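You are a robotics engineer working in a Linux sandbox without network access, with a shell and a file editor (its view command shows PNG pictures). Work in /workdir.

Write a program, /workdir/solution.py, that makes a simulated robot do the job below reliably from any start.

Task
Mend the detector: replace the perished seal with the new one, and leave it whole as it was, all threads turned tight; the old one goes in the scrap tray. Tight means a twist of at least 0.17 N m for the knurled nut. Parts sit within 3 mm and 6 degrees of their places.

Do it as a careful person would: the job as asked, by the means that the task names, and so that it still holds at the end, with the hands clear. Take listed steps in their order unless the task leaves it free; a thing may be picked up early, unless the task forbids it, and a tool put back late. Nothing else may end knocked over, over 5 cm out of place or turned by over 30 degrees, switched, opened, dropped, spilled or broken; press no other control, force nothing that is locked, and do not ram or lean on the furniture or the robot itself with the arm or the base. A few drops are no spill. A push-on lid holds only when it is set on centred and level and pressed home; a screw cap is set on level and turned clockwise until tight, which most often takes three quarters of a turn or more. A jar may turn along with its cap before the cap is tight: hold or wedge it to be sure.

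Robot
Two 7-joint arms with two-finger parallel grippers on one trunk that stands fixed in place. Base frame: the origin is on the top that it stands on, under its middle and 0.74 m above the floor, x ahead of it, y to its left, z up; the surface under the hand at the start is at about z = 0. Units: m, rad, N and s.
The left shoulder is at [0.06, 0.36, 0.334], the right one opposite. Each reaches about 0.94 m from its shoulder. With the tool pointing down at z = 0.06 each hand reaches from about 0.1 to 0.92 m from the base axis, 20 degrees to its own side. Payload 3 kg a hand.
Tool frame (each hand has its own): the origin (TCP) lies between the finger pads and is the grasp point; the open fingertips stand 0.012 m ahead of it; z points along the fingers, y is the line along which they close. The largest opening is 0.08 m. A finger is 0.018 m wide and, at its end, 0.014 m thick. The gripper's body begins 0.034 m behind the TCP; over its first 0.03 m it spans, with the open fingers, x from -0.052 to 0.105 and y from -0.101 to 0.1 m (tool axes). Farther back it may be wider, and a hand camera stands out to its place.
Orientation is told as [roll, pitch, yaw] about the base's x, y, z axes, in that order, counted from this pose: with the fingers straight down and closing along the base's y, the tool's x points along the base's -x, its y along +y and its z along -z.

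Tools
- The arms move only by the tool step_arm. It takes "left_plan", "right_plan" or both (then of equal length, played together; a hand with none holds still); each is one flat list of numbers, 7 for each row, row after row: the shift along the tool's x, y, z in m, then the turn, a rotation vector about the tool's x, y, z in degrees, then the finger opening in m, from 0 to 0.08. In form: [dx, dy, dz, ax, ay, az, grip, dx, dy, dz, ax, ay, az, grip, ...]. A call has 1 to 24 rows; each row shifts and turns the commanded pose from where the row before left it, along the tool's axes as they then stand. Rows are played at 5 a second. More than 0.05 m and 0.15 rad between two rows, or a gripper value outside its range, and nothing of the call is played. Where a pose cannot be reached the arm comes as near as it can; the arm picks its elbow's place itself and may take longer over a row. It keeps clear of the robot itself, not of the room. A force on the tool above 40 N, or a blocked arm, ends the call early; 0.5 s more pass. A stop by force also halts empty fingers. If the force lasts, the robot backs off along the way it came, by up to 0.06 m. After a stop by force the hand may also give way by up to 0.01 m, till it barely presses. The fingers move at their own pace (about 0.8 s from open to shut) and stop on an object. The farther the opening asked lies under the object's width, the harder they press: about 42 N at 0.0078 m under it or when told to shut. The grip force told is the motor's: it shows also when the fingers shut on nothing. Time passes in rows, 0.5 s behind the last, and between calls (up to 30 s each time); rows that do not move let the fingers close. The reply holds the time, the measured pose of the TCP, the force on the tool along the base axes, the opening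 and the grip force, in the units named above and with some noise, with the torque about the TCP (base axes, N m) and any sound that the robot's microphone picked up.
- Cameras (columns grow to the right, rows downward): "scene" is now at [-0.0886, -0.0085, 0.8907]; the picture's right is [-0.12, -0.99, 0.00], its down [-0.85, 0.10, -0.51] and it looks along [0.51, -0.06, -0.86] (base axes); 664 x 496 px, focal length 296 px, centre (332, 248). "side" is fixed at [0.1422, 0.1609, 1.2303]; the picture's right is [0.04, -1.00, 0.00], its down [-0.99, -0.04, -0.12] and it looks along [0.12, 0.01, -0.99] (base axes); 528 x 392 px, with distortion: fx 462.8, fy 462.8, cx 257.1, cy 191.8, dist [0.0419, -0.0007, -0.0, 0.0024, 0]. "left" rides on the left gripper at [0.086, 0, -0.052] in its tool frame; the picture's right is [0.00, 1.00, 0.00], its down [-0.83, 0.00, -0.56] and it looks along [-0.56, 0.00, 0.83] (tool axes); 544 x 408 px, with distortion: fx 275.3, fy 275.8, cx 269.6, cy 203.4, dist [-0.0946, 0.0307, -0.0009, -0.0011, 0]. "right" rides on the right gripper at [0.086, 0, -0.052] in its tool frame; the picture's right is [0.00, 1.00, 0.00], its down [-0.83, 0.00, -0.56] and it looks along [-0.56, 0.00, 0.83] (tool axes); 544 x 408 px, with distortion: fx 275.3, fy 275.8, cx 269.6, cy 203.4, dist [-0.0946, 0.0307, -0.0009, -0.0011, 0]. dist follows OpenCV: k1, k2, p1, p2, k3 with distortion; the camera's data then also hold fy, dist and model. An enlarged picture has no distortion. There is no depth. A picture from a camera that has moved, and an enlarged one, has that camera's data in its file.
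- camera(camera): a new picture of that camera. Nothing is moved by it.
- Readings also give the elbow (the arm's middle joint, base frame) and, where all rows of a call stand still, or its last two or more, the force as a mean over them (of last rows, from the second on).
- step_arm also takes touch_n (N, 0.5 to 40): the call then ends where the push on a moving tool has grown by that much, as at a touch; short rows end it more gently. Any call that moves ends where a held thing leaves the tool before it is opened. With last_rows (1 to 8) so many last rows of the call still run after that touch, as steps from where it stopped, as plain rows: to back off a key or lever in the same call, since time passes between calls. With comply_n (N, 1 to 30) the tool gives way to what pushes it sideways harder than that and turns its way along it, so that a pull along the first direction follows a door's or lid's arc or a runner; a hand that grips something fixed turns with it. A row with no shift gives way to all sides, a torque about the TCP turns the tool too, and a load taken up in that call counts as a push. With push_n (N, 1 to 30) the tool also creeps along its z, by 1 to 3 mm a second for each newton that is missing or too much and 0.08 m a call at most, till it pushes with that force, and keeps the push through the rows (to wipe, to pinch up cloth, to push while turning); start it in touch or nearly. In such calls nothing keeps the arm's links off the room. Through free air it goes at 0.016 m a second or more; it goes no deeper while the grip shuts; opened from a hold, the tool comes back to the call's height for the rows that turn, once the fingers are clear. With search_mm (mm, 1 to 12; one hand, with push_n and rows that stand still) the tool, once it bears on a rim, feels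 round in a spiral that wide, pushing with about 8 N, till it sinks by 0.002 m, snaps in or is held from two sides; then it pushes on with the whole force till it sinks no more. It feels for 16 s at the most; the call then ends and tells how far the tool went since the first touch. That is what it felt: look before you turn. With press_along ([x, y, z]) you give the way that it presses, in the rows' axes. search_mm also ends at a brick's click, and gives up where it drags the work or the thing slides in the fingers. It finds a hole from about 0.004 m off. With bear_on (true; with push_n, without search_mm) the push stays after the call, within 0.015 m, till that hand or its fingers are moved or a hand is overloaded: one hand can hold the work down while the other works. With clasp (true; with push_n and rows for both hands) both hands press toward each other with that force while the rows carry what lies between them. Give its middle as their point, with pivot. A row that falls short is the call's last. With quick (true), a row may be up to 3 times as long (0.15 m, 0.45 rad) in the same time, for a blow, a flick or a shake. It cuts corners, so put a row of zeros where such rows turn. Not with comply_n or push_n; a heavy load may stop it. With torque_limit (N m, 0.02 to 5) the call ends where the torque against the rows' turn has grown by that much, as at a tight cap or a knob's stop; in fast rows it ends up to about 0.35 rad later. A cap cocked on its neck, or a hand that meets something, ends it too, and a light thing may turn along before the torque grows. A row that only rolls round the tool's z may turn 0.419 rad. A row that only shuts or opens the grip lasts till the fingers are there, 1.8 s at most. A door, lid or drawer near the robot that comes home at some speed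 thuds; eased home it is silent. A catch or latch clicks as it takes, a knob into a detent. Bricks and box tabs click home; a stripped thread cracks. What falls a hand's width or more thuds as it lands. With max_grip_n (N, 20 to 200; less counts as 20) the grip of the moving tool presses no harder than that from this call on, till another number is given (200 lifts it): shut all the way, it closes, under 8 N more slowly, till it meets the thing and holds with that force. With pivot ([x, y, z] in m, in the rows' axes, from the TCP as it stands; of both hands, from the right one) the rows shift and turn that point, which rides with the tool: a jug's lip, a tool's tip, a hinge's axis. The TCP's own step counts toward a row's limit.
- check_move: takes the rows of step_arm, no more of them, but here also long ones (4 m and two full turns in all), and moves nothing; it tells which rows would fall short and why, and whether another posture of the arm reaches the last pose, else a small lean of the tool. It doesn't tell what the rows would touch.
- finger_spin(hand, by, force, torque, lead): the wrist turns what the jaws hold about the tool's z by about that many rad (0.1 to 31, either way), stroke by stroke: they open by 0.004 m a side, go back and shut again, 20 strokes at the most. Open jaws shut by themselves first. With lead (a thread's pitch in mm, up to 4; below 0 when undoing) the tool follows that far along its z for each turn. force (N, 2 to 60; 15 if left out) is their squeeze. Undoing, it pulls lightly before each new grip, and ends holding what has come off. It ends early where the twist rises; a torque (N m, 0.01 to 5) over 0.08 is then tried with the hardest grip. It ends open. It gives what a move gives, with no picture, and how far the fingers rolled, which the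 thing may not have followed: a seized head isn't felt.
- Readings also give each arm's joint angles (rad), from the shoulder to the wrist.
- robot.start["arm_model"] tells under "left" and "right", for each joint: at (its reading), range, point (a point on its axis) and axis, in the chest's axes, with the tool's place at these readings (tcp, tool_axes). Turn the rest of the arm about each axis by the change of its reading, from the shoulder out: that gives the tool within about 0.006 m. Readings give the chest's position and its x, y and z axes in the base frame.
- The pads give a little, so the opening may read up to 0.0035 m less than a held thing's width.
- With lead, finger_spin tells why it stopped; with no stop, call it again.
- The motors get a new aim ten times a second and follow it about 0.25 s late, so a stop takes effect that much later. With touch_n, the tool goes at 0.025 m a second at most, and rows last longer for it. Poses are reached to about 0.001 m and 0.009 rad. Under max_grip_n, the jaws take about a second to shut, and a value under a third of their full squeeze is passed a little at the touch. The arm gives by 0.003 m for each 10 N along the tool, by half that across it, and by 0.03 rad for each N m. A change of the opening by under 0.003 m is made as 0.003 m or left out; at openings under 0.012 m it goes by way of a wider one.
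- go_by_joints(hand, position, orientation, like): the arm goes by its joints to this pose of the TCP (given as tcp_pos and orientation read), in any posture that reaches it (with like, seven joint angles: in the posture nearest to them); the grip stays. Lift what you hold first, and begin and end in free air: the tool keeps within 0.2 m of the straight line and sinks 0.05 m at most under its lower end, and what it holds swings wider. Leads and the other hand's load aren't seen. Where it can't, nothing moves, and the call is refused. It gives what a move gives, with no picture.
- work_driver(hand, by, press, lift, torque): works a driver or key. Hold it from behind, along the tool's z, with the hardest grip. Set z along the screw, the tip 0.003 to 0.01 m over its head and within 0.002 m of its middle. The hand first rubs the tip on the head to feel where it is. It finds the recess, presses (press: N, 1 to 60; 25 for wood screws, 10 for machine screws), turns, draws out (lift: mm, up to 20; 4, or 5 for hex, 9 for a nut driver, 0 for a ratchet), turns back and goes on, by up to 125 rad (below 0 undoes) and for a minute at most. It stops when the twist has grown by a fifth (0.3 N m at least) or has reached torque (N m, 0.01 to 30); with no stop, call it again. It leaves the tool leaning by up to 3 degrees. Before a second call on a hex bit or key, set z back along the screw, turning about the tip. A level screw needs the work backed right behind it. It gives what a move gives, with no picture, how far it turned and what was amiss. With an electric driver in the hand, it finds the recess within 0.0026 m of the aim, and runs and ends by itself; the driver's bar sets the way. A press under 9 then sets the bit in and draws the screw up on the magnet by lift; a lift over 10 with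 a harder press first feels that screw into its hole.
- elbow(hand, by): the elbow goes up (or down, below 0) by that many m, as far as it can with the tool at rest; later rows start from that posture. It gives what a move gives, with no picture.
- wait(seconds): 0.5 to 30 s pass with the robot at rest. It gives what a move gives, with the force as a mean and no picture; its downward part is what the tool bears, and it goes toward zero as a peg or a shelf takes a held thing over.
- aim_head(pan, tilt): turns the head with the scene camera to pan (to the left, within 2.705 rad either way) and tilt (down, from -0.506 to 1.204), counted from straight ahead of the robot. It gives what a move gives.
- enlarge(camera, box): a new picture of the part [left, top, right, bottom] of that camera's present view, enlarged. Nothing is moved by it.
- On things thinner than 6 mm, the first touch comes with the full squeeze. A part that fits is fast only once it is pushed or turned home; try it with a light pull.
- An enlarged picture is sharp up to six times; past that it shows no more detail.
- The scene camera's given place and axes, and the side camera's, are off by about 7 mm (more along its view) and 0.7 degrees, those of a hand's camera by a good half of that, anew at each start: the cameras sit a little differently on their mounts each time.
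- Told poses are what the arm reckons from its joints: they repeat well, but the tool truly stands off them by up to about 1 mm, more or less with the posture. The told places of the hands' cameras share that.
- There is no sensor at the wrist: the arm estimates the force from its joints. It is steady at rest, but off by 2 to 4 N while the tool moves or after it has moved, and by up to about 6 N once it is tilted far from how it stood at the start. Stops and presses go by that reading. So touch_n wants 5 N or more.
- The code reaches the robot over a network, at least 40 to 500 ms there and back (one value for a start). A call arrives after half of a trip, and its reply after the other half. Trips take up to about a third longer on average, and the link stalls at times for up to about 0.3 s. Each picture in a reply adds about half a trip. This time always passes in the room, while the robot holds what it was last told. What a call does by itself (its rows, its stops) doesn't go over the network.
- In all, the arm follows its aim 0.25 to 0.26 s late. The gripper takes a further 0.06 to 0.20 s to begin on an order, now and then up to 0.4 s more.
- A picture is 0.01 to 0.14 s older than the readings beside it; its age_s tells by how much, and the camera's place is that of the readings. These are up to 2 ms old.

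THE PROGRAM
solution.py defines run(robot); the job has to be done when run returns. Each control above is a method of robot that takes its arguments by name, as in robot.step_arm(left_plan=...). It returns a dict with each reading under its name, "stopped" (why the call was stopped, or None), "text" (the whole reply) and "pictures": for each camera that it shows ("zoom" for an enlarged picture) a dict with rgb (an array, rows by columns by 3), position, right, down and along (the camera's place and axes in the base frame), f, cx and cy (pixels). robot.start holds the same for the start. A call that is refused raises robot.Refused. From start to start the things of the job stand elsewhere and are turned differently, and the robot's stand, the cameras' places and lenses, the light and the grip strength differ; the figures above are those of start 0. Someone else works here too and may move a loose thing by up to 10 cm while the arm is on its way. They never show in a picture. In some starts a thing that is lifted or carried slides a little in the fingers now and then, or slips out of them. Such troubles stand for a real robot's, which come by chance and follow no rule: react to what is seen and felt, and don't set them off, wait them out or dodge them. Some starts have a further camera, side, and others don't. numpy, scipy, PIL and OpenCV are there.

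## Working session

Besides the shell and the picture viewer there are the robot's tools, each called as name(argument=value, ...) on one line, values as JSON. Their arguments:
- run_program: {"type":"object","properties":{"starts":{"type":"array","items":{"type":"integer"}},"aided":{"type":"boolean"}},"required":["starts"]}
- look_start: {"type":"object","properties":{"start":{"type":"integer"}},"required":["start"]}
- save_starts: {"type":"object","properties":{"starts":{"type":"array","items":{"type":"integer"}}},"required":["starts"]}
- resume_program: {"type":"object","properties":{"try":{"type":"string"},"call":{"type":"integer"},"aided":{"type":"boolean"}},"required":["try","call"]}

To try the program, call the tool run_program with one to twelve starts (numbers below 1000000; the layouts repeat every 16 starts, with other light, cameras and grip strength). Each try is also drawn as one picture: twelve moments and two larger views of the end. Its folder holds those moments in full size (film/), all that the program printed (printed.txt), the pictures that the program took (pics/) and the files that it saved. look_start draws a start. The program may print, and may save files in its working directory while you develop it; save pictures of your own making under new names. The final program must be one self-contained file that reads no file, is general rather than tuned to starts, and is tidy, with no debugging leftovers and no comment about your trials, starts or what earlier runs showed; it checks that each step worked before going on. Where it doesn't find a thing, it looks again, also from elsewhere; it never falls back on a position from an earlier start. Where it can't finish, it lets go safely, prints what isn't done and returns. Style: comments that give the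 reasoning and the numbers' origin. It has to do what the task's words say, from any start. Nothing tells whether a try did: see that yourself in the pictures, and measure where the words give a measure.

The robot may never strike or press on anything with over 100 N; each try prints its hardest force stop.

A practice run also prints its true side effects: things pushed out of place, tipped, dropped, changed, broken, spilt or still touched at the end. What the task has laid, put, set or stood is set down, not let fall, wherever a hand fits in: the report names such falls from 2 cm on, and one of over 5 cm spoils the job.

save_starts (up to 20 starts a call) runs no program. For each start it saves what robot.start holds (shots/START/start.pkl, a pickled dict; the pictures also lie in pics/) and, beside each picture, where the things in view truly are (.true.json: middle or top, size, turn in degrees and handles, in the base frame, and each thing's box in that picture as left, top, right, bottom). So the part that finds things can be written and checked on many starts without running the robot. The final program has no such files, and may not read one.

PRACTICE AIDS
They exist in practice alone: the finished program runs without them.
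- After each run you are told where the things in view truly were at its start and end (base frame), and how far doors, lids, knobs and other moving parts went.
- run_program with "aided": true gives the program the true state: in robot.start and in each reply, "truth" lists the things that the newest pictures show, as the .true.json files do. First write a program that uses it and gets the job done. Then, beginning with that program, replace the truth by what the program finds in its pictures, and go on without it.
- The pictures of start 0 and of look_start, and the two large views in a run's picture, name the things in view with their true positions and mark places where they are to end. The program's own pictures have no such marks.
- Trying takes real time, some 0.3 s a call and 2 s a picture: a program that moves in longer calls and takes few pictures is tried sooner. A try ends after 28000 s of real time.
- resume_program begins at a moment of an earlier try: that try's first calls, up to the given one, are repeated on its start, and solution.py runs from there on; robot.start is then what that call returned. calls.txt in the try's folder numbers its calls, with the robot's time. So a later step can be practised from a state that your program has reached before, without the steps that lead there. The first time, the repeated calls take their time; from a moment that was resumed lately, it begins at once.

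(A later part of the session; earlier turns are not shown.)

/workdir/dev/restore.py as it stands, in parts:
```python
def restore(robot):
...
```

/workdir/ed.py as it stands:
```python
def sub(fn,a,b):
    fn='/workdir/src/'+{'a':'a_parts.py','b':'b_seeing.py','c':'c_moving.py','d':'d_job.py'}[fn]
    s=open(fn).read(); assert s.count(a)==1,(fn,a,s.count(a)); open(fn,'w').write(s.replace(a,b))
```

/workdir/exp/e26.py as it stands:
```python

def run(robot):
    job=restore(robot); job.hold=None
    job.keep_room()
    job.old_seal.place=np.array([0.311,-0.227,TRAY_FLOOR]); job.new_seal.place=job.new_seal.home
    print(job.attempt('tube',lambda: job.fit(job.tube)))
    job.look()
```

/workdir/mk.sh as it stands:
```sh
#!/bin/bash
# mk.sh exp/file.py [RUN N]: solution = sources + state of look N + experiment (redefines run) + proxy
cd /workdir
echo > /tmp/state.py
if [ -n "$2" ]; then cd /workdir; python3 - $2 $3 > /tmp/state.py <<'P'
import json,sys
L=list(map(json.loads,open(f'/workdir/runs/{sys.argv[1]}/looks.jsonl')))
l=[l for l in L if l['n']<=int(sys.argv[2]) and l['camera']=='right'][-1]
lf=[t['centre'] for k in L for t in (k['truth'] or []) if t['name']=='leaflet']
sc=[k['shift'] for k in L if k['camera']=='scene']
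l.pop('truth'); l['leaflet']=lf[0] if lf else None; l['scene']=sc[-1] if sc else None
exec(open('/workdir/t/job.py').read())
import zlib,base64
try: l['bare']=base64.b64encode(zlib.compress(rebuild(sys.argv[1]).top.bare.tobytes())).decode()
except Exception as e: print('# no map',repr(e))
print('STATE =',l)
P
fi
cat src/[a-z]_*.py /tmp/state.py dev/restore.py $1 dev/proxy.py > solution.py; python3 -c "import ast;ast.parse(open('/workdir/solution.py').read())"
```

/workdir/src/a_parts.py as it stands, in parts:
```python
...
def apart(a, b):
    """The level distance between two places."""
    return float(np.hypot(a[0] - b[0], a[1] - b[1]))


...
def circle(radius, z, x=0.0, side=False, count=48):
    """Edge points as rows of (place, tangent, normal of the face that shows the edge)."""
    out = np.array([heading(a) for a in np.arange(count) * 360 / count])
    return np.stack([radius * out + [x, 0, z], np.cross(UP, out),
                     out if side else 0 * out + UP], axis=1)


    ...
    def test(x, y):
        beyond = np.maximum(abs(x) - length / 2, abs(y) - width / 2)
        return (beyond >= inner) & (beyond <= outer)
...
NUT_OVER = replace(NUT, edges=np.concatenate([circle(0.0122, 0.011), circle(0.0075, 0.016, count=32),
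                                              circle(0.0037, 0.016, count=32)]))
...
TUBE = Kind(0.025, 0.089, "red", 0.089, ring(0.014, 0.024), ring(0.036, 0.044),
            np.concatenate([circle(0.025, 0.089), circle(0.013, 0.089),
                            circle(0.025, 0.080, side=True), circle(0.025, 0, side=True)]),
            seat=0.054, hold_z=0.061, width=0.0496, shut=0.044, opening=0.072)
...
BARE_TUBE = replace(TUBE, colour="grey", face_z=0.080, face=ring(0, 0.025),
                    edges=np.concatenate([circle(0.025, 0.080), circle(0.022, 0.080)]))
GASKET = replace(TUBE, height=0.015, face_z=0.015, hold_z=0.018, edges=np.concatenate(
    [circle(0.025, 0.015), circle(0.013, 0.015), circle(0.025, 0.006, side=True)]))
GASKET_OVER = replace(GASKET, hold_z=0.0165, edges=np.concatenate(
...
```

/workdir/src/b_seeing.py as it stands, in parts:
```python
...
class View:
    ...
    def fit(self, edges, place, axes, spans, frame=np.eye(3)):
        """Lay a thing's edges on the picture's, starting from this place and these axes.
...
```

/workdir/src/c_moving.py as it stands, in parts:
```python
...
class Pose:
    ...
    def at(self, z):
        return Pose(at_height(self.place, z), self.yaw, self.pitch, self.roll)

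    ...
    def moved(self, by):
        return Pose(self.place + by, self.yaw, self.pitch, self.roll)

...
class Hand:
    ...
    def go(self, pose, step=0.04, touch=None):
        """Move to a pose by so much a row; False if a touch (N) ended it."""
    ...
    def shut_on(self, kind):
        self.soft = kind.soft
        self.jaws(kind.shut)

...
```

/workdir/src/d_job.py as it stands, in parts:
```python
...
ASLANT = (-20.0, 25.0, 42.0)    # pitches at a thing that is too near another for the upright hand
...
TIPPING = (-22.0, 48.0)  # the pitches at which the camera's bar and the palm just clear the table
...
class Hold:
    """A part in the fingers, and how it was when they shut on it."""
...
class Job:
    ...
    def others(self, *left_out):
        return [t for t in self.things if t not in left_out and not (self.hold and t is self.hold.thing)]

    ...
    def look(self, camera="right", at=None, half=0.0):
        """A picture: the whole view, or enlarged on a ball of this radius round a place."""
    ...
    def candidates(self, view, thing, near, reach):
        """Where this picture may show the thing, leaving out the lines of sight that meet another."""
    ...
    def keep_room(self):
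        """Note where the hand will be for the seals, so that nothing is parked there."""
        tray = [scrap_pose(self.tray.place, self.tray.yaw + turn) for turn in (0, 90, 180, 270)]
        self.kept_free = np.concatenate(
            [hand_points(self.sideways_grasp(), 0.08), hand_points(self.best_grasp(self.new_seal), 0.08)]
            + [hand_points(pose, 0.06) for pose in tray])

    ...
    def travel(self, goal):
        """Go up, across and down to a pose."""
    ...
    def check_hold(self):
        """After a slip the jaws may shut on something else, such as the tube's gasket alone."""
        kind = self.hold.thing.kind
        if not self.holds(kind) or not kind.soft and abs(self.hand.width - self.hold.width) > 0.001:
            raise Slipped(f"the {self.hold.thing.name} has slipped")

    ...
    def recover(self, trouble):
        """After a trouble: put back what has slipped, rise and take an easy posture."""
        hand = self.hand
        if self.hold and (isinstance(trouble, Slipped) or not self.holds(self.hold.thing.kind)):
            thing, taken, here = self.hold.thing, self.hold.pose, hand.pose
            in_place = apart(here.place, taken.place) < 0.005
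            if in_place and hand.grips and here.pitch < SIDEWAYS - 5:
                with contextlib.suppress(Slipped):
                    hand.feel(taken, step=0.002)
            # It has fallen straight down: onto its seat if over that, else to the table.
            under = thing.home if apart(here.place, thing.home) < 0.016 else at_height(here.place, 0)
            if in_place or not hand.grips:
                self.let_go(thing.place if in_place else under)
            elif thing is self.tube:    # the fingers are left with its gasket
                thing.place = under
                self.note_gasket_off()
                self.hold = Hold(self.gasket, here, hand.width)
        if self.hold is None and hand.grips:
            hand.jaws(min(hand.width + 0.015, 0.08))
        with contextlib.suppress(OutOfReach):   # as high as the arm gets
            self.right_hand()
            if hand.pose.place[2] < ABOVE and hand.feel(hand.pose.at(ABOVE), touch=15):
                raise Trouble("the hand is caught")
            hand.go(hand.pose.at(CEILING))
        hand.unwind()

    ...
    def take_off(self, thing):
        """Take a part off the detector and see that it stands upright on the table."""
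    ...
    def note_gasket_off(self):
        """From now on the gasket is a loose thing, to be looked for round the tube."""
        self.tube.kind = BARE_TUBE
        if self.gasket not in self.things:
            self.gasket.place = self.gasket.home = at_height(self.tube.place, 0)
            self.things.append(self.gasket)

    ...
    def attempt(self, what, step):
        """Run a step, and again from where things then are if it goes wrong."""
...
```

```bash
cd /workdir; cat src/c_moving.py
```

```text
# ---------------------------------------------------------------------------- moving

SHOULDER = np.array([0.06, -0.36, 0.0])     # the right arm's first axis
CEILING = 0.36                              # a TCP this high clears all, with the tube in hand


class Trouble(Exception):
    """A step did not go as it should."""


class OutOfReach(Trouble):
    """The arm cannot get to a place, or there is no room for the hand."""


class Slipped(Trouble):
    """The held thing has left the fingers."""


@dataclass
class Pose:
    place: np.ndarray
    yaw: float                  # counted on past a full turn, as the wrist winds
    pitch: float = 0.0
    roll: float = 0.0

    @property
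    def axes(self):
        return turned(self.roll, self.pitch, self.yaw) @ DOWNWARD

    def at(self, z):
        return Pose(at_height(self.place, z), self.yaw, self.pitch, self.roll)

    def raised(self, by):
        return self.at(self.place[2] + by)

    def moved(self, by):
        return Pose(self.place + by, self.yaw, self.pitch, self.roll)

    @property
    def angles(self):
        return np.array([self.yaw, self.pitch, self.roll])

    def mixed(self, other, share):
        return Pose(self.place + share * (other.place - self.place),
                    *(self.angles + share * (other.angles - self.angles)))

    def towards(self, other, step, turn):
        """Evenly spaced poses on the way to another, that one included."""
        count = 1 + int(max(np.linalg.norm(other.place - self.place) / step,
                            np.abs(other.angles - self.angles).sum() / turn))
        return [self.mixed(other, (i + 1) / count) for i in range(count)]


def easy_yaw(place):
    """The yaw in the middle of the last joint's range (-209 to 119) with the hand upright."""
    return np.degrees(np.arctan2(place[1] - SHOULDER[1], place[0] - SHOULDER[0])) + 45


def outward(pose):
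    """How far the fingers point away from the shoulder. That bends the wrist backwards,
    which it can by 33 degrees only."""
    line = at_height(pose.place - SHOULDER, 0)
    return max(pose.axes[:, 2] @ line / np.linalg.norm(line), 0)


def box_points(xs, ys, zs, gap=0.014):
    sides = [np.linspace(a, b, 2 + int(abs(b - a) / gap)) for a, b in (xs, ys, zs)]
    points = np.stack(np.meshgrid(*sides), axis=-1).reshape(-1, 3)
    return points[((points == points.min(0)) | (points == points.max(0))).any(axis=1)]


def finger_points(opening, side):
    """One finger in the tool's axes: its pad, and its shank, which bends outward."""
    return [box_points((-0.0105, 0.0105), side * (opening / 2 + np.array(ys)), zs)
            for ys, zs in (((-0.001, 0.015), (0.013, -0.010)), ((0.003, 0.027), (-0.010, -0.040)))]


# The hand behind the fingers in the tool's axes: palm, the box on its back, the camera's
# bar and the last link. Only the faces towards the work are needed.
HAND = np.concatenate([box_points((-0.031, 0.031), (-0.101, 0.101), (-0.034, -0.047)),
                       box_points((-0.053, -0.040), (-0.035, 0.035), (-0.049, -0.086)),
                       box_points((0.040, 0.105), (-0.022, 0.022), (-0.034, -0.047)),
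                       box_points((-0.044, 0.044), (-0.044, 0.044), (-0.108, -0.220), 0.03)])


def hand_points(pose, opening):
    """Points on the hand and wrist in the base frame."""
    local = np.concatenate([HAND] + finger_points(opening, 1) + finger_points(opening, -1))
    # The wrist's housing (radius 0.05) sits 0.207 behind the TCP, 0.088 towards the arm.
    along = pose.axes[:, 2]
    back = pose.place - 0.207 * along
    arm = at_height(SHOULDER, back[2]) - back
    arm -= (arm @ along) * along
    housing = back + 0.088 * arm / (np.linalg.norm(arm) + 1e-9)
    return np.concatenate([local @ pose.axes.T + pose.place,
                           housing + box_points((-0.045, 0.045), (-0.045, 0.045), (-0.048, -0.048), 0.025)])


def row_between(last, pose, opening):
    """The row from one pose to the next, and the pose that it really ends at: the robot
    rounds each shift to 0.1 mm, which would add up over many rows."""
    shift = np.round(last.axes.T @ (pose.place - last.place), 4)
    spin = Rotation.from_matrix(last.axes.T @ pose.axes).as_rotvec(degrees=True)
    return [*shift, *spin, opening], Pose(last.place + last.axes @ shift, *pose.angles)


class Hand:
    """The right hand, moved by poses in the base frame."""

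    def __init__(self, robot):
        self.robot = robot
        self.adopt(robot.start)
        self.opening = min(self.width, 0.08)    # as last asked
        self.soft = False                       # whether what it last shut on gives way

    def adopt(self, reply):
        """Count on from the measured pose; the last joint tells which turn the yaw is on."""
        self.now = reply
        place = np.array(reply["right_tcp_pos"])
        self.aim = Pose(place, easy_yaw(place) - 45 - np.degrees(reply["right_joint angles"][6]))
        self.aim = self.pose                    # the commanded pose, which rows count from

    @property
    def pose(self):
        roll, pitch, yaw = np.degrees(self.now["right_orientation"])
        return Pose(np.array(self.now["right_tcp_pos"], float), nearest_angle(yaw, self.aim.yaw), pitch, roll)

    @property
    def width(self):
        return self.now["right_grip_width"]

    @property
    def grips(self):
        """Whether something is between the pads: empty jaws read 0.1 N, a soft seal 1 to 4 N."""
        return self.now["right_grip_force"] > 0.6 and self.width > 0.005

    def rows(self, poses, step, turn):
        """The rows that lead through these poses, each with the pose that it ends at."""
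        rows, last = [], self.aim
        for goal in poses:
            for pose in last.towards(goal, step, turn):
                rows.append(row_between(last, pose, self.opening))
                last = rows[-1][1]
        return rows

    def play(self, rows, **limits):
        """Play rows; False if a stop that was asked for, or a harmless one, ended them."""
        for first in range(0, len(rows), 24):
            part = rows[first:first + 24]
            self.now = self.robot.step_arm(
                right_plan=[float(v) for row, _ in part for v in row], **limits)
            stopped = self.now["stopped"]
            if stopped or "out of reach" in self.now["text"]:
                self.aim = self.aim.mixed(part[-1][1], 0.5)     # tells which turn the yaw is on
                self.aim = self.pose
                if stopped and "left the" in stopped:
                    if not (self.soft and self.grips):
                        raise Slipped("a part has slipped out of the fingers")
                    # A seal that gives way is taken for a loss, and the jaws may halt past
                    # their aim. Opening them again, however little, would drop it.
                    self.opening = min(self.opening, self.width)
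                    return False
                if stopped and limits and "passed its limit" not in stopped:
                    return False
                raise Trouble(stopped) if stopped else OutOfReach("a pose was out of reach")
            self.aim = part[-1][1]
        # Each move ends some 0.5 mm off at random: heed only a part of that, to stop drift.
        # Further off, something has pushed the hand, and the robot counts on from there.
        pushed = np.linalg.norm(self.aim.place - self.pose.place) > 0.0013
        self.aim = self.aim.mixed(self.pose, 1.0 if pushed else 0.3)
        return True

    def go(self, pose, step=0.04, touch=None):
        """Move to a pose by so much a row; False if a touch (N) ended it."""
        for _ in range(4):
            if self.play(self.rows([pose], step, 8.0), **({"touch_n": touch} if touch else {})):
                return True
            if "left the" not in self.now["stopped"]:
                break
        return False

    def settle(self, pose):
        """Go to a pose, and once or twice more if it is missed by more than the usual."""
        for _ in range(3):
            self.go(pose, step=0.015)
            miss = Rotation.from_matrix(self.pose.axes.T @ pose.axes).magnitude()
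            if np.linalg.norm(self.pose.place - pose.place) < 0.0008 and miss < np.radians(0.7):
                return

    def feel(self, pose, step=0.005, touch=7):
        """Go up or down to a pose unless something is met; gives how far short it ends.
        The force estimate wanders by 4 N, so a touch counts only if it comes twice at one height."""
        short = np.inf
        while not self.go(pose, step=step, touch=touch):
            before, short = short, abs(self.pose.place[2] - pose.place[2])
            if short > before - 0.001:
                return short
            step = min(step, 0.002)
        return 0.0

    def feel_in(self):
        """Press a held part that bears on a rim and circle till it sinks onto its peg."""
        self.play(2 * [([0] * 6 + [self.opening], self.aim)], push_n=8, search_mm=4)
        self.aim = self.pose

    def jaws(self, opening):
        self.opening = opening
        self.play([([0] * 6 + [opening], self.aim)])

    def shut_on(self, kind):
        self.soft = kind.soft
        self.jaws(kind.shut)

    def twist(self, strokes, pace=24.0):
        """For each (opening, angle, rise): set the jaws, then roll anticlockwise and rise."""
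        rows, last, goal = [], self.aim, self.aim
        for opening, angle, rise in strokes:
            count = int(np.ceil(abs(angle) / pace))
            rows.append(([0] * 6 + [opening], last))
            for _ in range(count):
                goal = Pose(goal.place + rise / count * UP, goal.yaw + angle / count, goal.pitch, goal.roll)
                rows.append(row_between(last, goal, opening))
                last = rows[-1][1]
            self.opening = opening
        self.play(rows)

    def let_twist_go(self, opening):
        """Open the jaws; gives the twist (N m) that they held against a clockwise turn. The
        estimate's error changes only when the arm moves, so it drops out of this difference."""
        held = self.now["right_moment"][2]
        self.jaws(opening)
        return held - self.now["right_moment"][2]

    def can_reach(self, poses):
        plan = [float(v) for row, _ in self.rows(poses, 1.0, 80.0) for v in row]
        try:
            return "fall short" not in self.robot.check_move(right_plan=plan)["text"]
        except self.robot.Refused:
            return False

    def unwind(self):
        """From high up, go by the joints to an easy posture: elbow up, every joint mid-range."""
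        place = np.array([0.35, -0.05, CEILING])
        yaw, bearing = np.radians([easy_yaw(place), easy_yaw(place) - 45]).tolist()
        # On its way the tool may sink by 0.05, so it starts from lower down only as a last resort.
        for least in (0.28, 0.28, 0.25, 0.21):
            with contextlib.suppress(self.robot.Refused):
                if self.pose.place[2] > least:
                    return self.adopt(self.robot.go_by_joints(
                        hand="right", position=place.tolist(), orientation=[0.0, 0.0, yaw],
                        like=[bearing - 0.5, -0.2, 0.5, 2.4, 0.1, 1.0, -0.8]))
            with contextlib.suppress(OutOfReach):   # cramped by the robot itself: a part by rows
                self.go(self.pose.mixed(Pose(place, easy_yaw(place)), 0.4), touch=15)


def park_left_arm(robot, work):
    """Swing the idle arm out to the left, with its shoulder's housing square to the work:
    pointing at it, the housing is in the right wrist's way."""
    model = robot.start["arm_model"]["left"]
    shoulder = model["point"][0]
    bearing = np.arctan2(work[1] - shoulder[1], work[0] - shoulder[0])
    joints = [-bearing, -0.25, bearing - 0.55, 1.8, 0.0, 1.3, 0.0]
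    turn, shift = np.eye(3), np.zeros(3)
    for angle, at, axis, point in zip(joints, model["at"], model["axis"], model["point"]):
        step = Rotation.from_rotvec(np.array(axis) * (angle - at)).as_matrix()
        turn, shift = turn @ step, shift + turn @ (point - step @ point)
    chest = np.array(robot.start["chest axes"]).T
    place = chest @ (turn @ model["tcp"] + shift) + robot.start["chest position"]
    axes = chest @ turn @ np.array(model["tool_axes"]).T
    robot.go_by_joints(hand="left", position=place.tolist(), like=[float(j) for j in joints],
                       orientation=Rotation.from_matrix(axes @ DOWNWARD).as_euler("xyz").tolist())


# -------------------------------------------------------------------- room for the hand

def block_gap(points, place, yaw, half_length, half_width, radius, top):
    """The points' distances from a block with rounded corners that stands on the table."""
    offset = points - place
    level = np.hypot(np.maximum(abs(offset @ heading(yaw)) - half_length, 0),
                     np.maximum(abs(offset @ heading(yaw + 90)) - half_width, 0))
    return np.hypot(np.maximum(level - radius, 0), np.maximum(points[..., 2] - top, 0))


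def thing_gap(points, thing):
    if thing.kind is DETECTOR:      # base plate, hose barbs, body, float and the two studs
        blocks = [(0, 0.085, 0.055, 0, BASE_PLATE - 0.002), (0, 0.085, 0.008, 0, 0.032),
                  (0, 0.058, 0.030, 0, 0.042), (0, 0, 0, 0.020, FLOAT_TOP),
                  (STUD, 0, 0, 0.005, STUD_TOP), (-STUD, 0, 0, 0.005, STUD_TOP)]
    elif thing.kind in (HEAD, HEAD_BY_BOSS):        # plate and boss
        blocks = [(0, 0.054, 0.026, 0, 0.012), (0, 0, 0, 0.013, HEAD.height)]
    elif thing.kind is TRAY:
        blocks = [(0, 0.070, 0.055, 0, TRAY.height)]
    else:
        blocks = [(0, 0, 0, thing.kind.radius, thing.kind.height)]
    return np.min([block_gap(points, thing.place + x * heading(thing.yaw), thing.yaw, a, b, r,
                             thing.place[2] + top) for x, a, b, r, top in blocks], axis=0)


class Top:
    """Which part of the table is bare. All else on it, apart from the job's own things, is
    taken to be as tall as the leaflet's stand. Beyond its edge there may be a wall."""
    CENTRE, HALF, CELL, TALL = np.array([0.35, 0.0, 0.0]), 0.6, 0.005, 0.27

    def __init__(self):
        self.points = grid(self.CENTRE, self.HALF, self.CELL, 0)
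        self.bare = np.zeros(self.points.shape[:2], bool)
        self.from_taken = self.middle = np.zeros(self.bare.shape, np.float32)

    def add(self, view):
        pixels = view.pixel(self.points)
        self.bare |= sample(view.colour("table") * view.open, pixels) > 0.5

    def measure(self, things):
        """Work out the distances; the things' own ground and what they hide count as bare."""
        for thing in things:
            self.bare |= thing_gap(self.points, thing) < 0.03
        taken = cv2.morphologyEx((~self.bare).astype(np.uint8), cv2.MORPH_OPEN, np.ones((4, 4)))
        self.from_taken = cv2.distanceTransform(1 - taken, cv2.DIST_L2, 5) * self.CELL
        # The table is the hull of the largest broad patch: other things may have its colour.
        patches, _ = cv2.findContours((self.from_taken > 0.05).astype(np.uint8),
                                      cv2.RETR_EXTERNAL, cv2.CHAIN_APPROX_SIMPLE)
        hull = cv2.fillConvexPoly(0 * taken, cv2.convexHull(max(patches, key=cv2.contourArea)), 1)
        self.middle = (cv2.distanceTransform(hull, cv2.DIST_L2, 5) * self.CELL > 0.06).astype(np.float32)

    def cells(self, points):
        return (points[..., :2] - self.CENTRE[:2] + self.HALF) / self.CELL

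    def gap(self, points):
        return np.hypot(sample(self.from_taken, self.cells(points)),
                        np.maximum(points[..., 2] - self.TALL, 0))

    def inland(self, points):
        """Whether the hand, 0.11 in radius, can turn over these points within the table's edge."""
        return sample(self.middle, self.cells(points)) > 0.5
```

```bash
cd /workdir; python3 - <<'P'
from ed import sub
sub('a','''GASKET = replace(TUBE, height=0.015, face_z=0.015, hold_z=0.018, edges=np.concatenate(
    [circle(0.025, 0.015), circle(0.013, 0.015), circle(0.025, 0.006, side=True)]))''',
'''# It is rubber: at the tube's opening it gives by 0.005 and pushes back with 7 N.
GASKET = replace(TUBE, height=0.015, face_z=0.015, hold_z=0.018, soft=True, width=0.046, edges=np.concatenate(
    [circle(0.025, 0.015), circle(0.013, 0.015), circle(0.025, 0.006, side=True)]))''')
sub('d','''                self.note_gasket_off()
                self.hold = Hold(self.gasket, here, hand.width)''','''                self.note_gasket_off()
                hand.shut_on(GASKET)
                self.hold = Hold(self.gasket, here, hand.width)''')
P
./mk.sh exp/e26.py 089_start83 219; cat dev/restore.py; cat lg.sh
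```

```text
def restore(robot):
    s=STATE
    r=robot.camera(camera='right'); pics=dict(r['pictures']); pics.update(robot.camera(camera='scene')['pictures'])
    w=robot.wait(seconds=0.5)
    robot.start={**robot.start,**w,'pictures':pics}
    job=Job(robot)
    job.mounts['right']=np.array(s['mount']); job.shifts['right']=np.array(s['shift']); job.tables['right']=s['table']
    if s.get('scene'): job.shifts['scene']=np.array(s['scene'])
    th=s['things']; job.set_detector(np.array(th[0][1]),th[0][2])
    job.things=[job.detector,job.head,job.tube,job.old_seal,*job.nuts,job.new_seal,job.tray]
    for t,(n,p,y) in zip(job.things,th): t.place,t.yaw=np.array(p),y
    job.top.bare[:]=True
    if s.get('leaflet'): job.top.bare[np.linalg.norm(job.top.points[...,:2]-np.array(s['leaflet'][:2]),axis=-1)<0.12]=False
    if s.get('bare'):
        import zlib,base64
        job.top.bare=np.frombuffer(zlib.decompress(base64.b64decode(s['bare'])),bool).reshape(job.top.bare.shape).copy()
    job.top.measure(job.things)
    if s['held']:
        t=min([t for t in job.things if t.name==s['held']],key=lambda t:apart(t.place,job.hand.pose.place))
        job.hold=Hold(t,job.hand.pose,job.hand.width); job.hand.opening=t.kind.shut
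    job.kept_free=np.array([[9.,9,9]])
    return job
#!/bin/bash
# usage: lg.sh rundir [from to]  : full log between call numbers; without: notes only
cd /workdir; R=runs/$1
if [ -z "$2" ]; then grep -E '^N|^H|^P [0-9]+ [a-z]+ .+|!!|^R|Error' $R/log.txt | sed 's/ q=\[[^]]*\]//' | cut -c1-${W:-230}
else awk -v a=$2 -v b=$3 '$2>=a && $2<=b' $R/log.txt | sed "${Q:-s/ q=\[[^]]*\]//}" | cut -c1-${W:-230}; fi
```

resume_program(try="086_start83", call=237, aided=true)

```text
start 83: the program ran to its end; ended at 530 s after 98 calls; force stops 0; side effects: none; picture: runs/102_start83/film.png
truly, at the start (base frame, m): detector float middle [0.335, 0.14, 0.073], turned -90.0 degrees; seal middle [0.186, -0.046, 0.006], turned -38.0 degrees; sight tube middle [0.335, 0.14, 0.094], turned -90.0 degrees; vent head middle [0.335, 0.14, 0.164], turned -90.0 degrees; knurled nut middle [0.335, 0.181, 0.163], turned -90.0 degrees; knurled nut middle [0.335, 0.099, 0.163], turned -90.0 degrees; perished seal middle [0.335, 0.14, 0.048], turned -90.0 degrees; scrap tray top [0.31, -0.226, 0.004], turned -92.0 degrees; leaflet middle [0.506, 0.461, 0.133], turned -102.0 degrees
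truly, at the end (base frame, m): detector float middle [0.336, 0.139, 0.073], turned -90.0 degrees; seal middle [0.335, 0.14, 0.048], turned -56.0 degrees; sight tube middle [0.335, 0.14, 0.094], turned -61.0 degrees; top gasket middle [0.335, 0.139, 0.136], turned 174.0 degrees; vent head middle [0.185, 0.19, 0.021], turned -148.0 degrees; knurled nut middle [0.184, 0.091, 0.008], turned 116.0 degrees; knurled nut middle [0.36, -0.011, 0.008], turned 88.0 degrees; perished seal middle [0.311, -0.227, 0.01], turned -47.0 degrees; scrap tray top [0.31, -0.226, 0.004], turned -92.0 degrees; leaflet middle [0.506, 0.461, 0.133], turned -102.0 degrees; scrap tray middle [0.31, -0.226, 0.011], turned -92.0 degrees
True
```

```bash
cd /workdir; ./lg.sh 102_start83 | cut -c1-220; cat runs/102_start83/printed.txt | tail -20
```

```text
P 1 right float[336 139 73] seal[335 139 48] tube[525 -77 40]y-81 gasket[489 -12 8]t180 head[185 190 21]y-148 nut[184 91 8] nut[360 -11 8] tray[310 -226 11]y-92
P 2 scene old[311 -227 10] tray[310 -226 4]y-92
N 5 t=422.5 STEP tube
N 11 t=428.1 close sight tube [ 0.5343 -0.0849  0.    ] (([ 0.5242 -0.0762  0.    ] 0 0.8198 BARE))
N 17 t=432.1 close sight tube [ 0.5242 -0.0762  0.    ] (([ 0.5244 -0.0765  0.    ] 0 0.835 BARE))
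N 19 t=433.4 sits top gasket [1.4142 6.1686 0.    ] 0 0.1526 0
N 26 t=439.4 search top gasket (([ 0.4869 -0.014   0.    ] 0.96390754) ([ 0.4656 -0.0063  0.    ] 0.989965))
N 33 t=452.0 close top gasket [ 0.4656 -0.0063  0.    ] (([ 0.4889 -0.012   0.    ] 0 0.8287 OVER))
N 39 t=457.3 close top gasket [ 0.4889 -0.012   0.    ] (([ 0.4886 -0.0113  0.    ] 0 0.8754 OVER))
P 50 right gasket[502 -264 227]t78
H 50 top gasket [2.7 -0.3 -0.2] tilt 78 w 45.1
N 50 t=473.4 park top gasket [ 0.5098 -0.2597  0.05  ] 27.58
N 53 t=479.2 above top gasket 0.0002
P 59 right gasket[532 -253 8]
N 59 t=485.7 moved? top gasket [ 0.5098 -0.2597  0.    ] [ 0.5316 -0.2534  0.    ] 0.99998957 1
N 64 t=489.2 close top gasket [ 0.5316 -0.2534  0.    ] (([ 0.5322 -0.2527  0.    ] 0 1 ))
P 74 right gasket[525 -76 214]
H 74 top gasket [-0.4 -0.1 0.6] tilt 0 w 45.4
P 76 right gasket[525 -77 168]
H 76 top gasket [-0.2 -1.0 0.6] tilt 0 w 45.4
N 76 t=500.8 close sight tube [ 0.5244 -0.0765  0.    ] (([ 0.5242 -0.0767  0.    ] 0 0.7719 BARE))
N 79 t=505.4 above top gasket 0.0004
P 82 right tube[524 -77 40]y-81 gasket[525 -78 82]
N 82 t=507.6 close sight tube [ 0.5242 -0.0767  0.    ] (([ 0.5253 -0.0771  0.    ] 0 0.9036 ))
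P 91 right tube[334 140 230]y-61 gasket[335 139 271]
H 91 sight tube [1.0 -0.0 0.1] tilt 0 w 49.3
N 91 t=520.0 depth sight tube -0.5138 0.5972
N 94 t=527.2 above sight tube 0.0005138
N 94 t=527.2 seated sight tube [-0.0001  0.0003  0.0005]
P 97 right seal[335 140 48] tube[335 140 94]y-61 gasket[335 139 136]
N 97 t=529.5 sits sight tube [ 0.1459 -0.6172  0.    ] 0 0.9658 1
True
```

View /workdir/runs/102_start83/film.png

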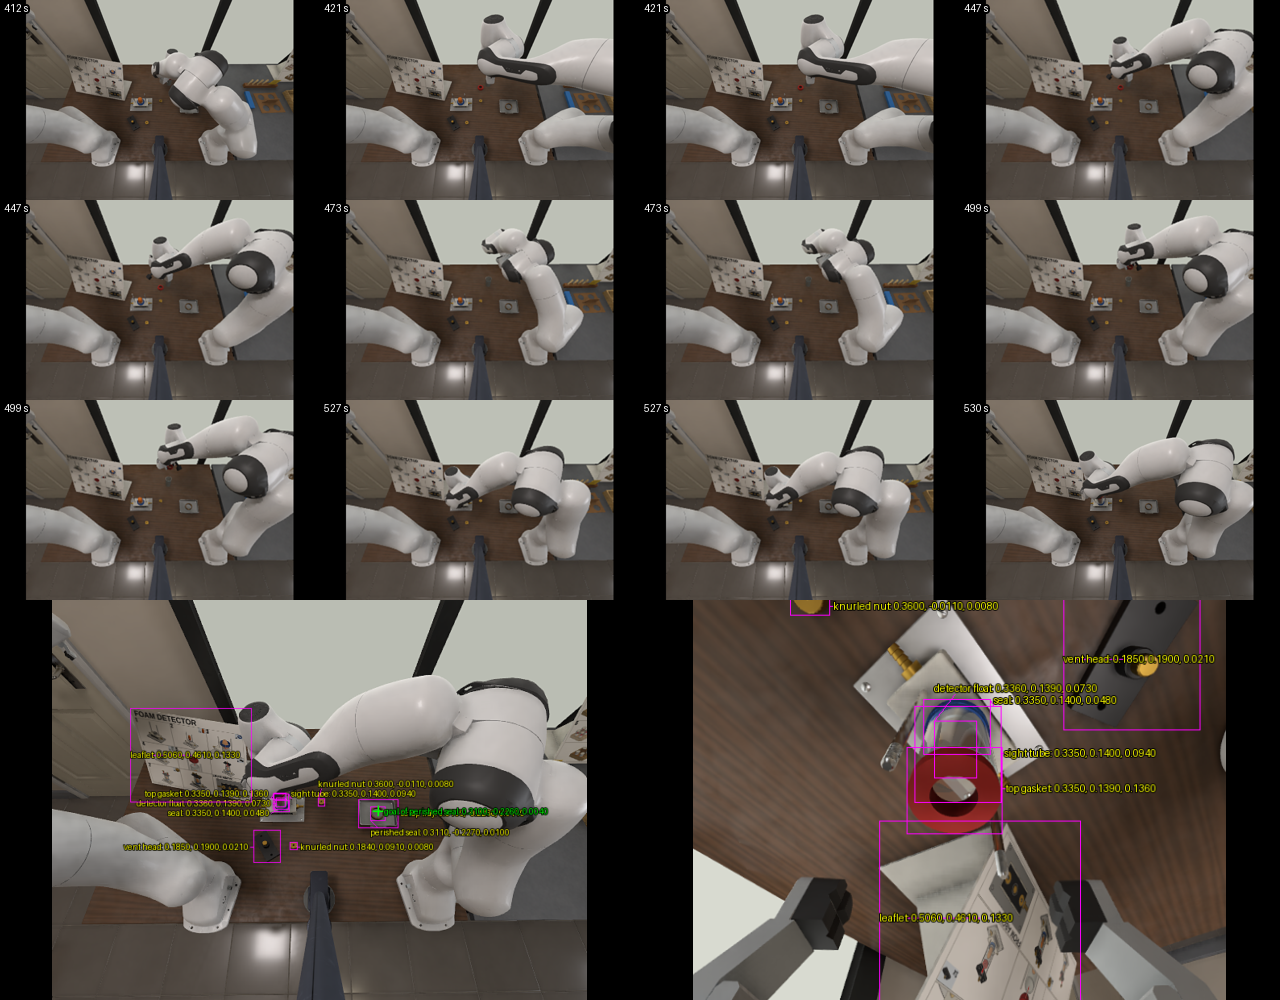

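```bash
cd /workdir; cat > exp/e27.py <<'P'


def run(robot):
    job=restore(robot); job.hold=None
    job.keep_room()
    hand,tube=job.hand,job.tube
    pose=job.take_off(tube)
    hand.opening=0.072
    job.travel(pose.at(0.13)); hand.go(pose.at(0.092),step=0.005)
    hand.shut_on(TUBE)
    job.hold=Hold(tube,pose,0.0495)
    hand.go(pose.at(0.16),step=0.01)
    hand.go(pose.at(0.2).moved(np.array([0.02,0.02,0])),step=0.01)
    print(job.attempt('tube',lambda: (job.check_hold() if job.hold and job.hold.thing is tube else None, job.fit(job.tube))))
    job.look()
P
./mk.sh exp/e27.py 089_start81 246; grep -n "STEP" runs/089_start81/log.txt | cut -c1-100; sed -n '240,250p' runs/089_start81/calls.txt | cut -c1-150
```

```text
1:N 0 t=0 STEP finding the things
27:N 22 t=28.7 STEP feeling for the studs
52:N 47 t=76.5 STEP first nut off
90:N 81 t=186.5 STEP second nut off
121:N 110 t=293.4 STEP second nut off
157:N 145 t=349.9 STEP vent head off
181:N 166 t=386.2 STEP sight tube off
204:N 186 t=419.2 STEP perished seal into the scrap tray
246:N 224 t=493.6 STEP new seal on
269:N 246 t=531.3 STEP sight tube on
296:N 268 t=567.2 STEP vent head on
323:N 290 t=601.9 STEP second nut on
363:N 325 t=703.6 STEP first nut on
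383:N 343 t=735.9 STEP first nut on
422:N 377 t=836.0 STEP first nut snug
440:N 391 t=878.1 STEP second nut snug
454:N 402 t=907.6 STEP second nut tight
476:N 419 t=938.4 STEP first nut tight
494:N 433 t=966.0 STEP last look
240 519.3 s step_arm
241 523.7 s step_arm
242 526.1 s step_arm
243 527.6 s step_arm
244 530.1 s step_arm
245 531.3 s step_arm
246 531.8 s enlarge
247 532.5 s check_move
248 533.7 s step_arm
249 536.0 s step_arm
250 536.5 s enlarge
```

resume_program(try="089_start81", call=246, aided=true)

```text
start 81: the program crashed; ended at 536 s after 4 calls; force stops 0; side effects: none; picture: runs/103_start81/film.png
truly, at the start (base frame, m): detector float middle [0.235, 0.14, 0.073], turned -90.0 degrees; seal middle [0.188, -0.008, 0.006], turned 86.0 degrees; sight tube middle [0.235, 0.14, 0.094], turned -90.0 degrees; vent head middle [0.235, 0.14, 0.164], turned -90.0 degrees; knurled nut middle [0.235, 0.181, 0.163], turned -90.0 degrees; knurled nut middle [0.235, 0.099, 0.163], turned -90.0 degrees; perished seal middle [0.235, 0.14, 0.048], turned -90.0 degrees; scrap tray top [0.252, -0.234, 0.004], turned -127.0 degrees; leaflet middle [0.501, 0.371, 0.133], turned -82.0 degrees
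truly, at the end (base frame, m): detector float middle [0.235, 0.14, 0.073], turned -90.0 degrees; seal middle [0.235, 0.14, 0.048], turned 66.0 degrees; sight tube middle [0.412, 0.09, 0.04], turned -74.0 degrees; top gasket middle [0.413, 0.09, 0.082], turned -74.0 degrees; vent head middle [0.486, -0.01, 0.021], turned -96.0 degrees; knurled nut middle [0.409, -0.085, 0.008], turned 27.0 degrees; knurled nut middle [0.36, 0.041, 0.008], turned 118.0 degrees; perished seal middle [0.255, -0.235, 0.01], turned -82.0 degrees; scrap tray top [0.252, -0.234, 0.004], turned -127.0 degrees; leaflet middle [0.501, 0.371, 0.133], turned -82.0 degrees; scrap tray middle [0.252, -0.234, 0.011], turned -127.0 degrees
Traceback (most recent call last):
  File "solution.py", line 1944, in run
    try: _run(_Proxy(robot))
         ~~~~^^^^^^^^^^^^^^^
  File "solution.py", line 1879, in run
    job.keep_room()
    ~~~~~~~~~~~~~^^
  File "solution.py", line 1199, in keep_room
    [hand_points(self.sideways_grasp(), 0.08), hand_points(self.best_grasp(self.new_seal), 0.08)]
                                                           ~~~~~~~~~~~~~~~^^^^^^^^^^^^^^^
  File "solution.py", line 1089, in best_grasp
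    return self.first_in_reach([pose for _, pose in sorted(choices, key=lambda c: -c[0])],
           ~~~~~~~~~~~~~~~~~~~^^^^^^^^^^^^^^^^^^^^^^^^^^^^^^^^^^^^^^^^^^^^^^^^^^^^^^^^^^^^
  File "solution.py", line 1070, in first_in_reach
    raise OutOfReach(f"{what} is out of reach")
<run_path>.OutOfReach: the new seal is out of reach
```

```bash
cd /workdir; sed -i '/job.keep_room()/d' exp/e27.py; ./mk.sh exp/e27.py 089_start81 246
```

```text
(no output)
```

resume_program(try="089_start81", call=246, aided=true)

```text
start 81: the program ran to its end; ended at 933 s after 260 calls; force stops 0; side effects: none; picture: runs/104_start81/film.png
truly, at the start (base frame, m): detector float middle [0.235, 0.14, 0.073], turned -90.0 degrees; seal middle [0.188, -0.008, 0.006], turned 86.0 degrees; sight tube middle [0.235, 0.14, 0.094], turned -90.0 degrees; vent head middle [0.235, 0.14, 0.164], turned -90.0 degrees; knurled nut middle [0.235, 0.181, 0.163], turned -90.0 degrees; knurled nut middle [0.235, 0.099, 0.163], turned -90.0 degrees; perished seal middle [0.235, 0.14, 0.048], turned -90.0 degrees; scrap tray top [0.252, -0.234, 0.004], turned -127.0 degrees; leaflet middle [0.501, 0.371, 0.133], turned -82.0 degrees
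truly, at the end (base frame, m): detector float middle [0.235, 0.14, 0.073], turned -90.0 degrees; seal middle [0.235, 0.14, 0.048], turned 66.0 degrees; sight tube middle [0.236, 0.14, 0.094], turned -105.0 degrees; top gasket middle [0.236, 0.14, 0.136], turned -62.0 degrees; vent head middle [0.486, -0.01, 0.021], turned -96.0 degrees; knurled nut middle [0.409, -0.085, 0.008], turned 27.0 degrees; knurled nut middle [0.36, 0.041, 0.008], turned 118.0 degrees; perished seal middle [0.255, -0.235, 0.01], turned -82.0 degrees; scrap tray top [0.252, -0.234, 0.004], turned -127.0 degrees; leaflet middle [0.501, 0.371, 0.133], turned -82.0 degrees; scrap tray middle [0.252, -0.234, 0.011], turned -127.0 degrees
tube: the sight tube has slipped
tube: the sight tube is no longer where it stood
True
```

```bash
cd /workdir; ./lg.sh 104_start81 | cut -c1-220
```

```text
P 1 right float[235 140 73] seal[235 140 48] tube[412 90 40]y-74 gasket[413 90 82] head[486 -10 21]y-96 nut[409 -85 8] nut[360 41 8] old[255 -235 10] tray[252 -234 4]y-127 tray[252 -234 11]y-127
N 9 t=541.6 close sight tube [0.4102 0.0916 0.    ] (([0.4134 0.0907 0.    ] 0 0.8944 ))
N 15 t=552.9 STEP tube
P 16 right gasket[433 109 190]
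H 16 sight tube [29.1 4.0 139.8] tilt 0 w 45.4
N 16 t=552.9 TROUBLE the sight tube has slipped 
N 20 t=561.6 STEP tube
P 24 right gasket[234 -11 215]
H 24 top gasket [1.2 0.0 -0.7] tilt 0 w 45.4
N 24 t=566.3 moved? sight tube [0.4336 0.11   0.    ] [0.3992 0.0819 0.    ] 0.53412545 0.02709
N 24 t=566.3 park top gasket [ 0.2351 -0.0099  0.018 ] 78.42
N 27 t=574.1 above top gasket 0.0008
P 33 right gasket[234 -11 8]
N 35 t=585.0 close sight tube [0.4336 0.11   0.    ] (([0.4119 0.0903 0.    ] 0 0.6586 BARE))
N 41 t=591.6 close sight tube [0.4119 0.0903 0.    ] (([0.4117 0.0903 0.    ] 0 0.6269 BARE))
N 45 t=596.8 moved? sight tube [0.4117 0.0903 0.    ] [ 0.4117 -0.016   0.    ] 0.65743077 0.04279
N 47 t=599.9 close top gasket [ 0.2351 -0.0099  0.    ] (([ 0.2341 -0.0108  0.    ] 0 0.9957 ))
P 57 right gasket[413 90 214]
H 57 top gasket [0.7 -0.5 0.1] tilt 0 w 45.9
N 57 t=614.2 moved? sight tube [0.4117 0.0903 0.    ] [ 0.4523 -0.0285  0.    ] 0.57468987 0.7034
P 60 right gasket[452 -29 215]
H 60 top gasket [0.0 -0.1 -0.3] tilt 0 w 45.9
P 62 right gasket[452 -29 169]
H 62 top gasket [0.1 -0.5 -0.7] tilt 0 w 45.9
N 62 t=620.2 close sight tube [ 0.4523 -0.0285  0.    ] ()
H 63 top gasket [0.1 -0.5 -0.7] tilt 0 w 45.9
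N 63 t=620.2 TROUBLE the sight tube is no longer where it stood 
N 66 t=628.1 STEP tube
P 70 right gasket[235 -10 215]
H 70 top gasket [-0.0 -0.2 -1.0] tilt 0 w 45.9
N 70 t=632.7 moved? vent head [ 0.4857 -0.0096  0.    ] [ 0.4817 -0.0816  0.    ] 0.4588306 0.02107
N 70 t=632.7 moved? sight tube [ 0.4523 -0.0285  0.    ] [ 0.4179 -0.016   0.    ] 0.6403505 0.9659
H 73 top gasket [-0.2 -0.1 -0.3] tilt 0 w 45.9
N 73 t=635.8 moved? vent head [ 0.4857 -0.0096  0.    ] [ 0.4857 -0.0816  0.    ] 0.45759517 0.02369
N 73 t=635.8 park top gasket [ 0.2351 -0.0099  0.018 ] 78.42
N 76 t=643.6 above top gasket 0.0005
P 82 right gasket[235 -11 8]
N 82 t=651.5 moved? sight tube [ 0.4179 -0.016   0.    ] [ 0.4523 -0.016   0.    ] 0.5807674 0.9999
N 85 t=654.9 moved? sight tube [ 0.4523 -0.016   0.    ] [0.4117 0.0903 0.    ] 0.51204646 0.183
N 87 t=657.6 close sight tube [ 0.4523 -0.016   0.    ] ()
N 90 t=662.9 sits sight tube [-7.7768 -6.0238  0.    ] 0 0.182 0.4938
N 97 t=671.1 search sight tube (([ 0.2156 -0.0156  0.    ] 0.9400989) ([ 0.45   -0.0406  0.    ] 0.80890095) ([0.4531 0.0188 0.    ] 0.79402506) ([0.4219 0.0875 0.    ] 0.6894324))
N 104 t=684.4 close sight tube [ 0.45   -0.0406  0.    ] ()
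N 112 t=699.2 close sight tube [0.4531 0.0188 0.    ] ()
N 120 t=714.5 close sight tube [ 0.2156 -0.0156  0.    ] ()
N 127 t=724.4 search sight tube (([ 0.3023 -0.0129  0.    ] 0.73025954) ([0.4117 0.0903 0.    ] 0.71339655) ([0.3148 0.1496 0.    ] 0.6572909) ([ 0.2617 -0.2129  0.    ] 0.6555753) ([ 0.2156 -0.0156  0.    ] 0.94084024) 
N 133 t=733.5 search sight tube (([0.2281 0.0063 0.    ] 0.656205) ([0.4344 0.0281 0.    ] 0.726295) ([0.4094 0.0906 0.    ] 0.71517444) ([ 0.2812 -0.1469  0.    ] 0.69040424) ([ 0.4281 -0.0156  0.    ] 0.6693804) ([ 0.2
P 136 right tray[252 -234 11]y-127
N 146 t=750.6 search sight tube (([0.2687 0.0188 0.    ] 0.64356) ([ 0.2156 -0.0156  0.    ] 0.94009364) ([0.2437 0.175  0.    ] 0.6330347))
P 149 right tray[252 -234 11]y-127
N 155 t=763.2 search sight tube (([ 0.2281 -0.0406  0.    ] 0.5762081) ([ 0.4281 -0.0562  0.    ] 0.79835975) ([ 0.4313 -0.0156  0.    ] 0.6041643) ([ 0.2156 -0.0156  0.    ] 0.93987155) ([ 0.45   -0.0406  0.    ] 0.8090
N 162 t=776.8 close sight tube [ 0.4281 -0.0562  0.    ] ()
N 169 t=787.7 search sight tube (([ 0.2687 -0.0437  0.    ] 0.6436741) ([ 0.2375 -0.2375  0.    ] 0.5882131) ([0.2844 0.125  0.    ] 0.581409) ([ 0.2156 -0.0156  0.    ] 0.94080865) ([ 0.45   -0.0406  0.    ] 0.80816376)
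N 175 t=797.5 search sight tube (([ 0.4594 -0.0469  0.    ] 0.737652) ([ 0.4625 -0.0031  0.    ] 0.61807764) ([ 0.2156 -0.0156  0.    ] 0.9410873) ([ 0.45   -0.0406  0.    ] 0.80711114) ([0.4531 0.0188 0.    ] 0.7919808)
N 181 t=807.2 search sight tube (([ 0.3031 -0.0344  0.    ] 0.7205926) ([0.4125 0.0875 0.    ] 0.7884313) ([0.3187 0.1313 0.    ] 0.6482295) ([ 0.2625 -0.2313  0.    ] 0.6363597) ([ 0.4938 -0.0563  0.    ] 0.62358975) ([
N 187 t=816.6 search sight tube (([0.4813 0.4219 0.    ] 0.533353) ([0.4625 0.0344 0.    ] 0.73940194) ([0.4594 0.4188 0.    ] 0.5199994) ([ 0.2156 -0.0156  0.    ] 0.93926823) ([ 0.45   -0.0406  0.    ] 0.81182796) ([0.
N 193 t=826.3 search sight tube (([0.3031 0.0125 0.    ] 0.7398357) ([0.4125 0.0906 0.    ] 0.6757283) ([ 0.2625 -0.1938  0.    ] 0.67361677) ([ 0.2969 -0.2219  0.    ] 0.6621412) ([ 0.2156 -0.0156  0.    ] 0.9402915) ([
N 199 t=835.4 search sight tube (([0.5281 0.3844 0.    ] 0.75873065) ([0.425  0.0687 0.    ] 0.70388556) ([ 0.2156 -0.0156  0.    ] 0.94086844) ([ 0.45   -0.0406  0.    ] 0.80724704) ([0.4531 0.0188 0.    ] 0.7954336) ([
N 205 t=845.1 search sight tube (([0.2562 0.0656 0.    ] 0.737346) ([0.2781 0.1375 0.    ] 0.7306145) ([0.4125 0.0937 0.    ] 0.67966276) ([ 0.2156 -0.0156  0.    ] 0.94232816) ([0.4531 0.0188 0.    ] 0.79646975) ([0.421
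P 212 right tray[252 -234 11]y-127
N 212 t=860.8 close sight tube [0.4219 0.0875 0.    ] (([0.4116 0.0904 0.    ] 0 0.7702 BARE))
N 218 t=867.4 close sight tube [0.4116 0.0904 0.    ] (([0.4117 0.0907 0.    ] 0 0.7189 BARE))
N 224 t=875.7 close top gasket [ 0.2351 -0.0099  0.    ] (([ 0.2352 -0.0098  0.    ] 0 0.981 ))
P 235 right gasket[412 89 214]
H 235 top gasket [1.5 0.5 0.2] tilt 0 w 45.6
P 237 right gasket[412 90 168]
H 237 top gasket [0.9 -0.3 -0.3] tilt 0 w 45.6
N 237 t=893.7 close sight tube [0.4117 0.0907 0.    ] (([0.4117 0.0905 0.    ] 0 0.6571 BARE))
N 240 t=899.8 above top gasket 0.0003
P 243 right gasket[412 90 82]
N 243 t=902.7 close sight tube [0.4117 0.0905 0.    ] (([0.4118 0.0901 0.    ] 0 0.8943 ))
P 253 right tube[235 140 229]y-105 gasket[235 140 271]
H 253 sight tube [-0.2 -0.0 1.5] tilt 0 w 49.6
N 253 t=919.2 depth sight tube 0.1109 0.6527
N 256 t=928.0 above sight tube 0.0005891
N 256 t=928.0 seated sight tube [ 0.0003 -0.0004  0.0006]
P 259 right tube[236 140 94]y-105 gasket[236 140 136]
N 259 t=931.3 sits sight tube [ 0.6095 -0.0114  0.    ] 0 0.9802 1
```

```bash
cd /workdir; python3 - <<'P'
from ed import sub
sub('d','''        counts as moved if its place shows bare table and its like stands near by."""
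        view, moved = self.look(), False
        for thing in self.others(self.detector):
            if thing.place[2] > 0:
                continue
            found = self.candidates(view, thing, thing.place, 0.13)
''','''        counts as moved if its place shows bare table and its like stands near by. The bare
        tube is too faint for that test."""
        view, moved = self.look(), False
        for thing in self.others(self.detector):
            if thing.place[2] > 0 or thing.kind is BARE_TUBE:
                continue
            found = [c for c in self.candidates(view, thing, thing.place, 0.13) if c.kind is not BARE_TUBE]
''')
sub('d','''                for guess in sorted(found, key=lambda c: apart(c.place, last) - c.score)[:3]:
''','''                # Any grey patch matches the bare tube well, so there only nearness counts.
                found.sort(key=lambda c: apart(c.place, last) - (0.5 if c.kind is BARE_TUBE else c.score))
                for guess in found[:3]:
''')
sub('d','''            for pitch in ((0, *ASLANT) if not tip else TIPPING if kind is NUT_OVER else [TIPPING[int(flipped)]]):
''','''            tips = TIPPING if kind is NUT_OVER else [TIPPING[int(flipped)]]
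            for pitch in (tips if tip else (0, *ASLANT)):
''')
P
grep -n "refine_loose" -A22 src/b_seeing.py | head -60; ./mk.sh exp/e27.py 089_start81 246
```

```text
168:    def refine_loose(self, seen):
169-        """A loose thing as its edges place it, lying the way that suits them best."""
170-        if seen.kind is NUT:
171-            return self.refine_nut(seen)
172-        kinds = (GASKET, GASKET_OVER) if seen.kind in (GASKET, GASKET_OVER) else [seen.kind]
173-        return max((self.refine(replace(seen, kind=kind)) for kind in kinds), key=lambda way: way.score)
174-
175-    def refine_nut(self, seen):
176-        """How a loose nut lies: the way up that puts its hole on a dark spot, else on its side.
177-        The hole has a fifth of the face's light at most, 1.5 on the logarithm."""
178-        def hole_shows(nut):
179-            hole, face = (sample(self.light, self.pixel(nut.place + circle(r, NUT.height)[:, 0]))
180-                          for r in (0.0018, 0.0058))
181-            return np.median(face) - np.median(hole) > 0.9
182-
183-        ways = [nut for nut in (self.refine(replace(seen, kind=kind)) for kind in (NUT, NUT_OVER))
184-                if hole_shows(nut)]
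185-        ways = ways or [self.refine(replace(seen, kind=NUT_ON_SIDE, yaw=yaw), 0.012)
186-                        for yaw in range(0, 360, 15)]
187-        return max(ways, key=lambda nut: nut.score)
188-
189-
190-def calibrate(views, detector):
```

resume_program(try="089_start81", call=246, aided=true)

```text
start 81: the program ran to its end; ended at 657 s after 83 calls; force stops 0; side effects: none; picture: runs/105_start81/film.png
truly, at the start (base frame, m): detector float middle [0.235, 0.14, 0.073], turned -90.0 degrees; seal middle [0.188, -0.008, 0.006], turned 86.0 degrees; sight tube middle [0.235, 0.14, 0.094], turned -90.0 degrees; vent head middle [0.235, 0.14, 0.164], turned -90.0 degrees; knurled nut middle [0.235, 0.181, 0.163], turned -90.0 degrees; knurled nut middle [0.235, 0.099, 0.163], turned -90.0 degrees; perished seal middle [0.235, 0.14, 0.048], turned -90.0 degrees; scrap tray top [0.252, -0.234, 0.004], turned -127.0 degrees; leaflet middle [0.501, 0.371, 0.133], turned -82.0 degrees
truly, at the end (base frame, m): detector float middle [0.235, 0.14, 0.073], turned -90.0 degrees; seal middle [0.235, 0.14, 0.048], turned 66.0 degrees; sight tube middle [0.236, 0.14, 0.094], turned -90.0 degrees; top gasket middle [0.235, 0.14, 0.136], turned -61.0 degrees; vent head middle [0.486, -0.01, 0.021], turned -96.0 degrees; knurled nut middle [0.409, -0.085, 0.008], turned 27.0 degrees; knurled nut middle [0.36, 0.041, 0.008], turned 118.0 degrees; perished seal middle [0.255, -0.235, 0.01], turned -82.0 degrees; scrap tray top [0.252, -0.234, 0.004], turned -127.0 degrees; leaflet middle [0.501, 0.371, 0.133], turned -82.0 degrees; scrap tray middle [0.252, -0.234, 0.011], turned -127.0 degrees
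tube: the sight tube has slipped
True
```

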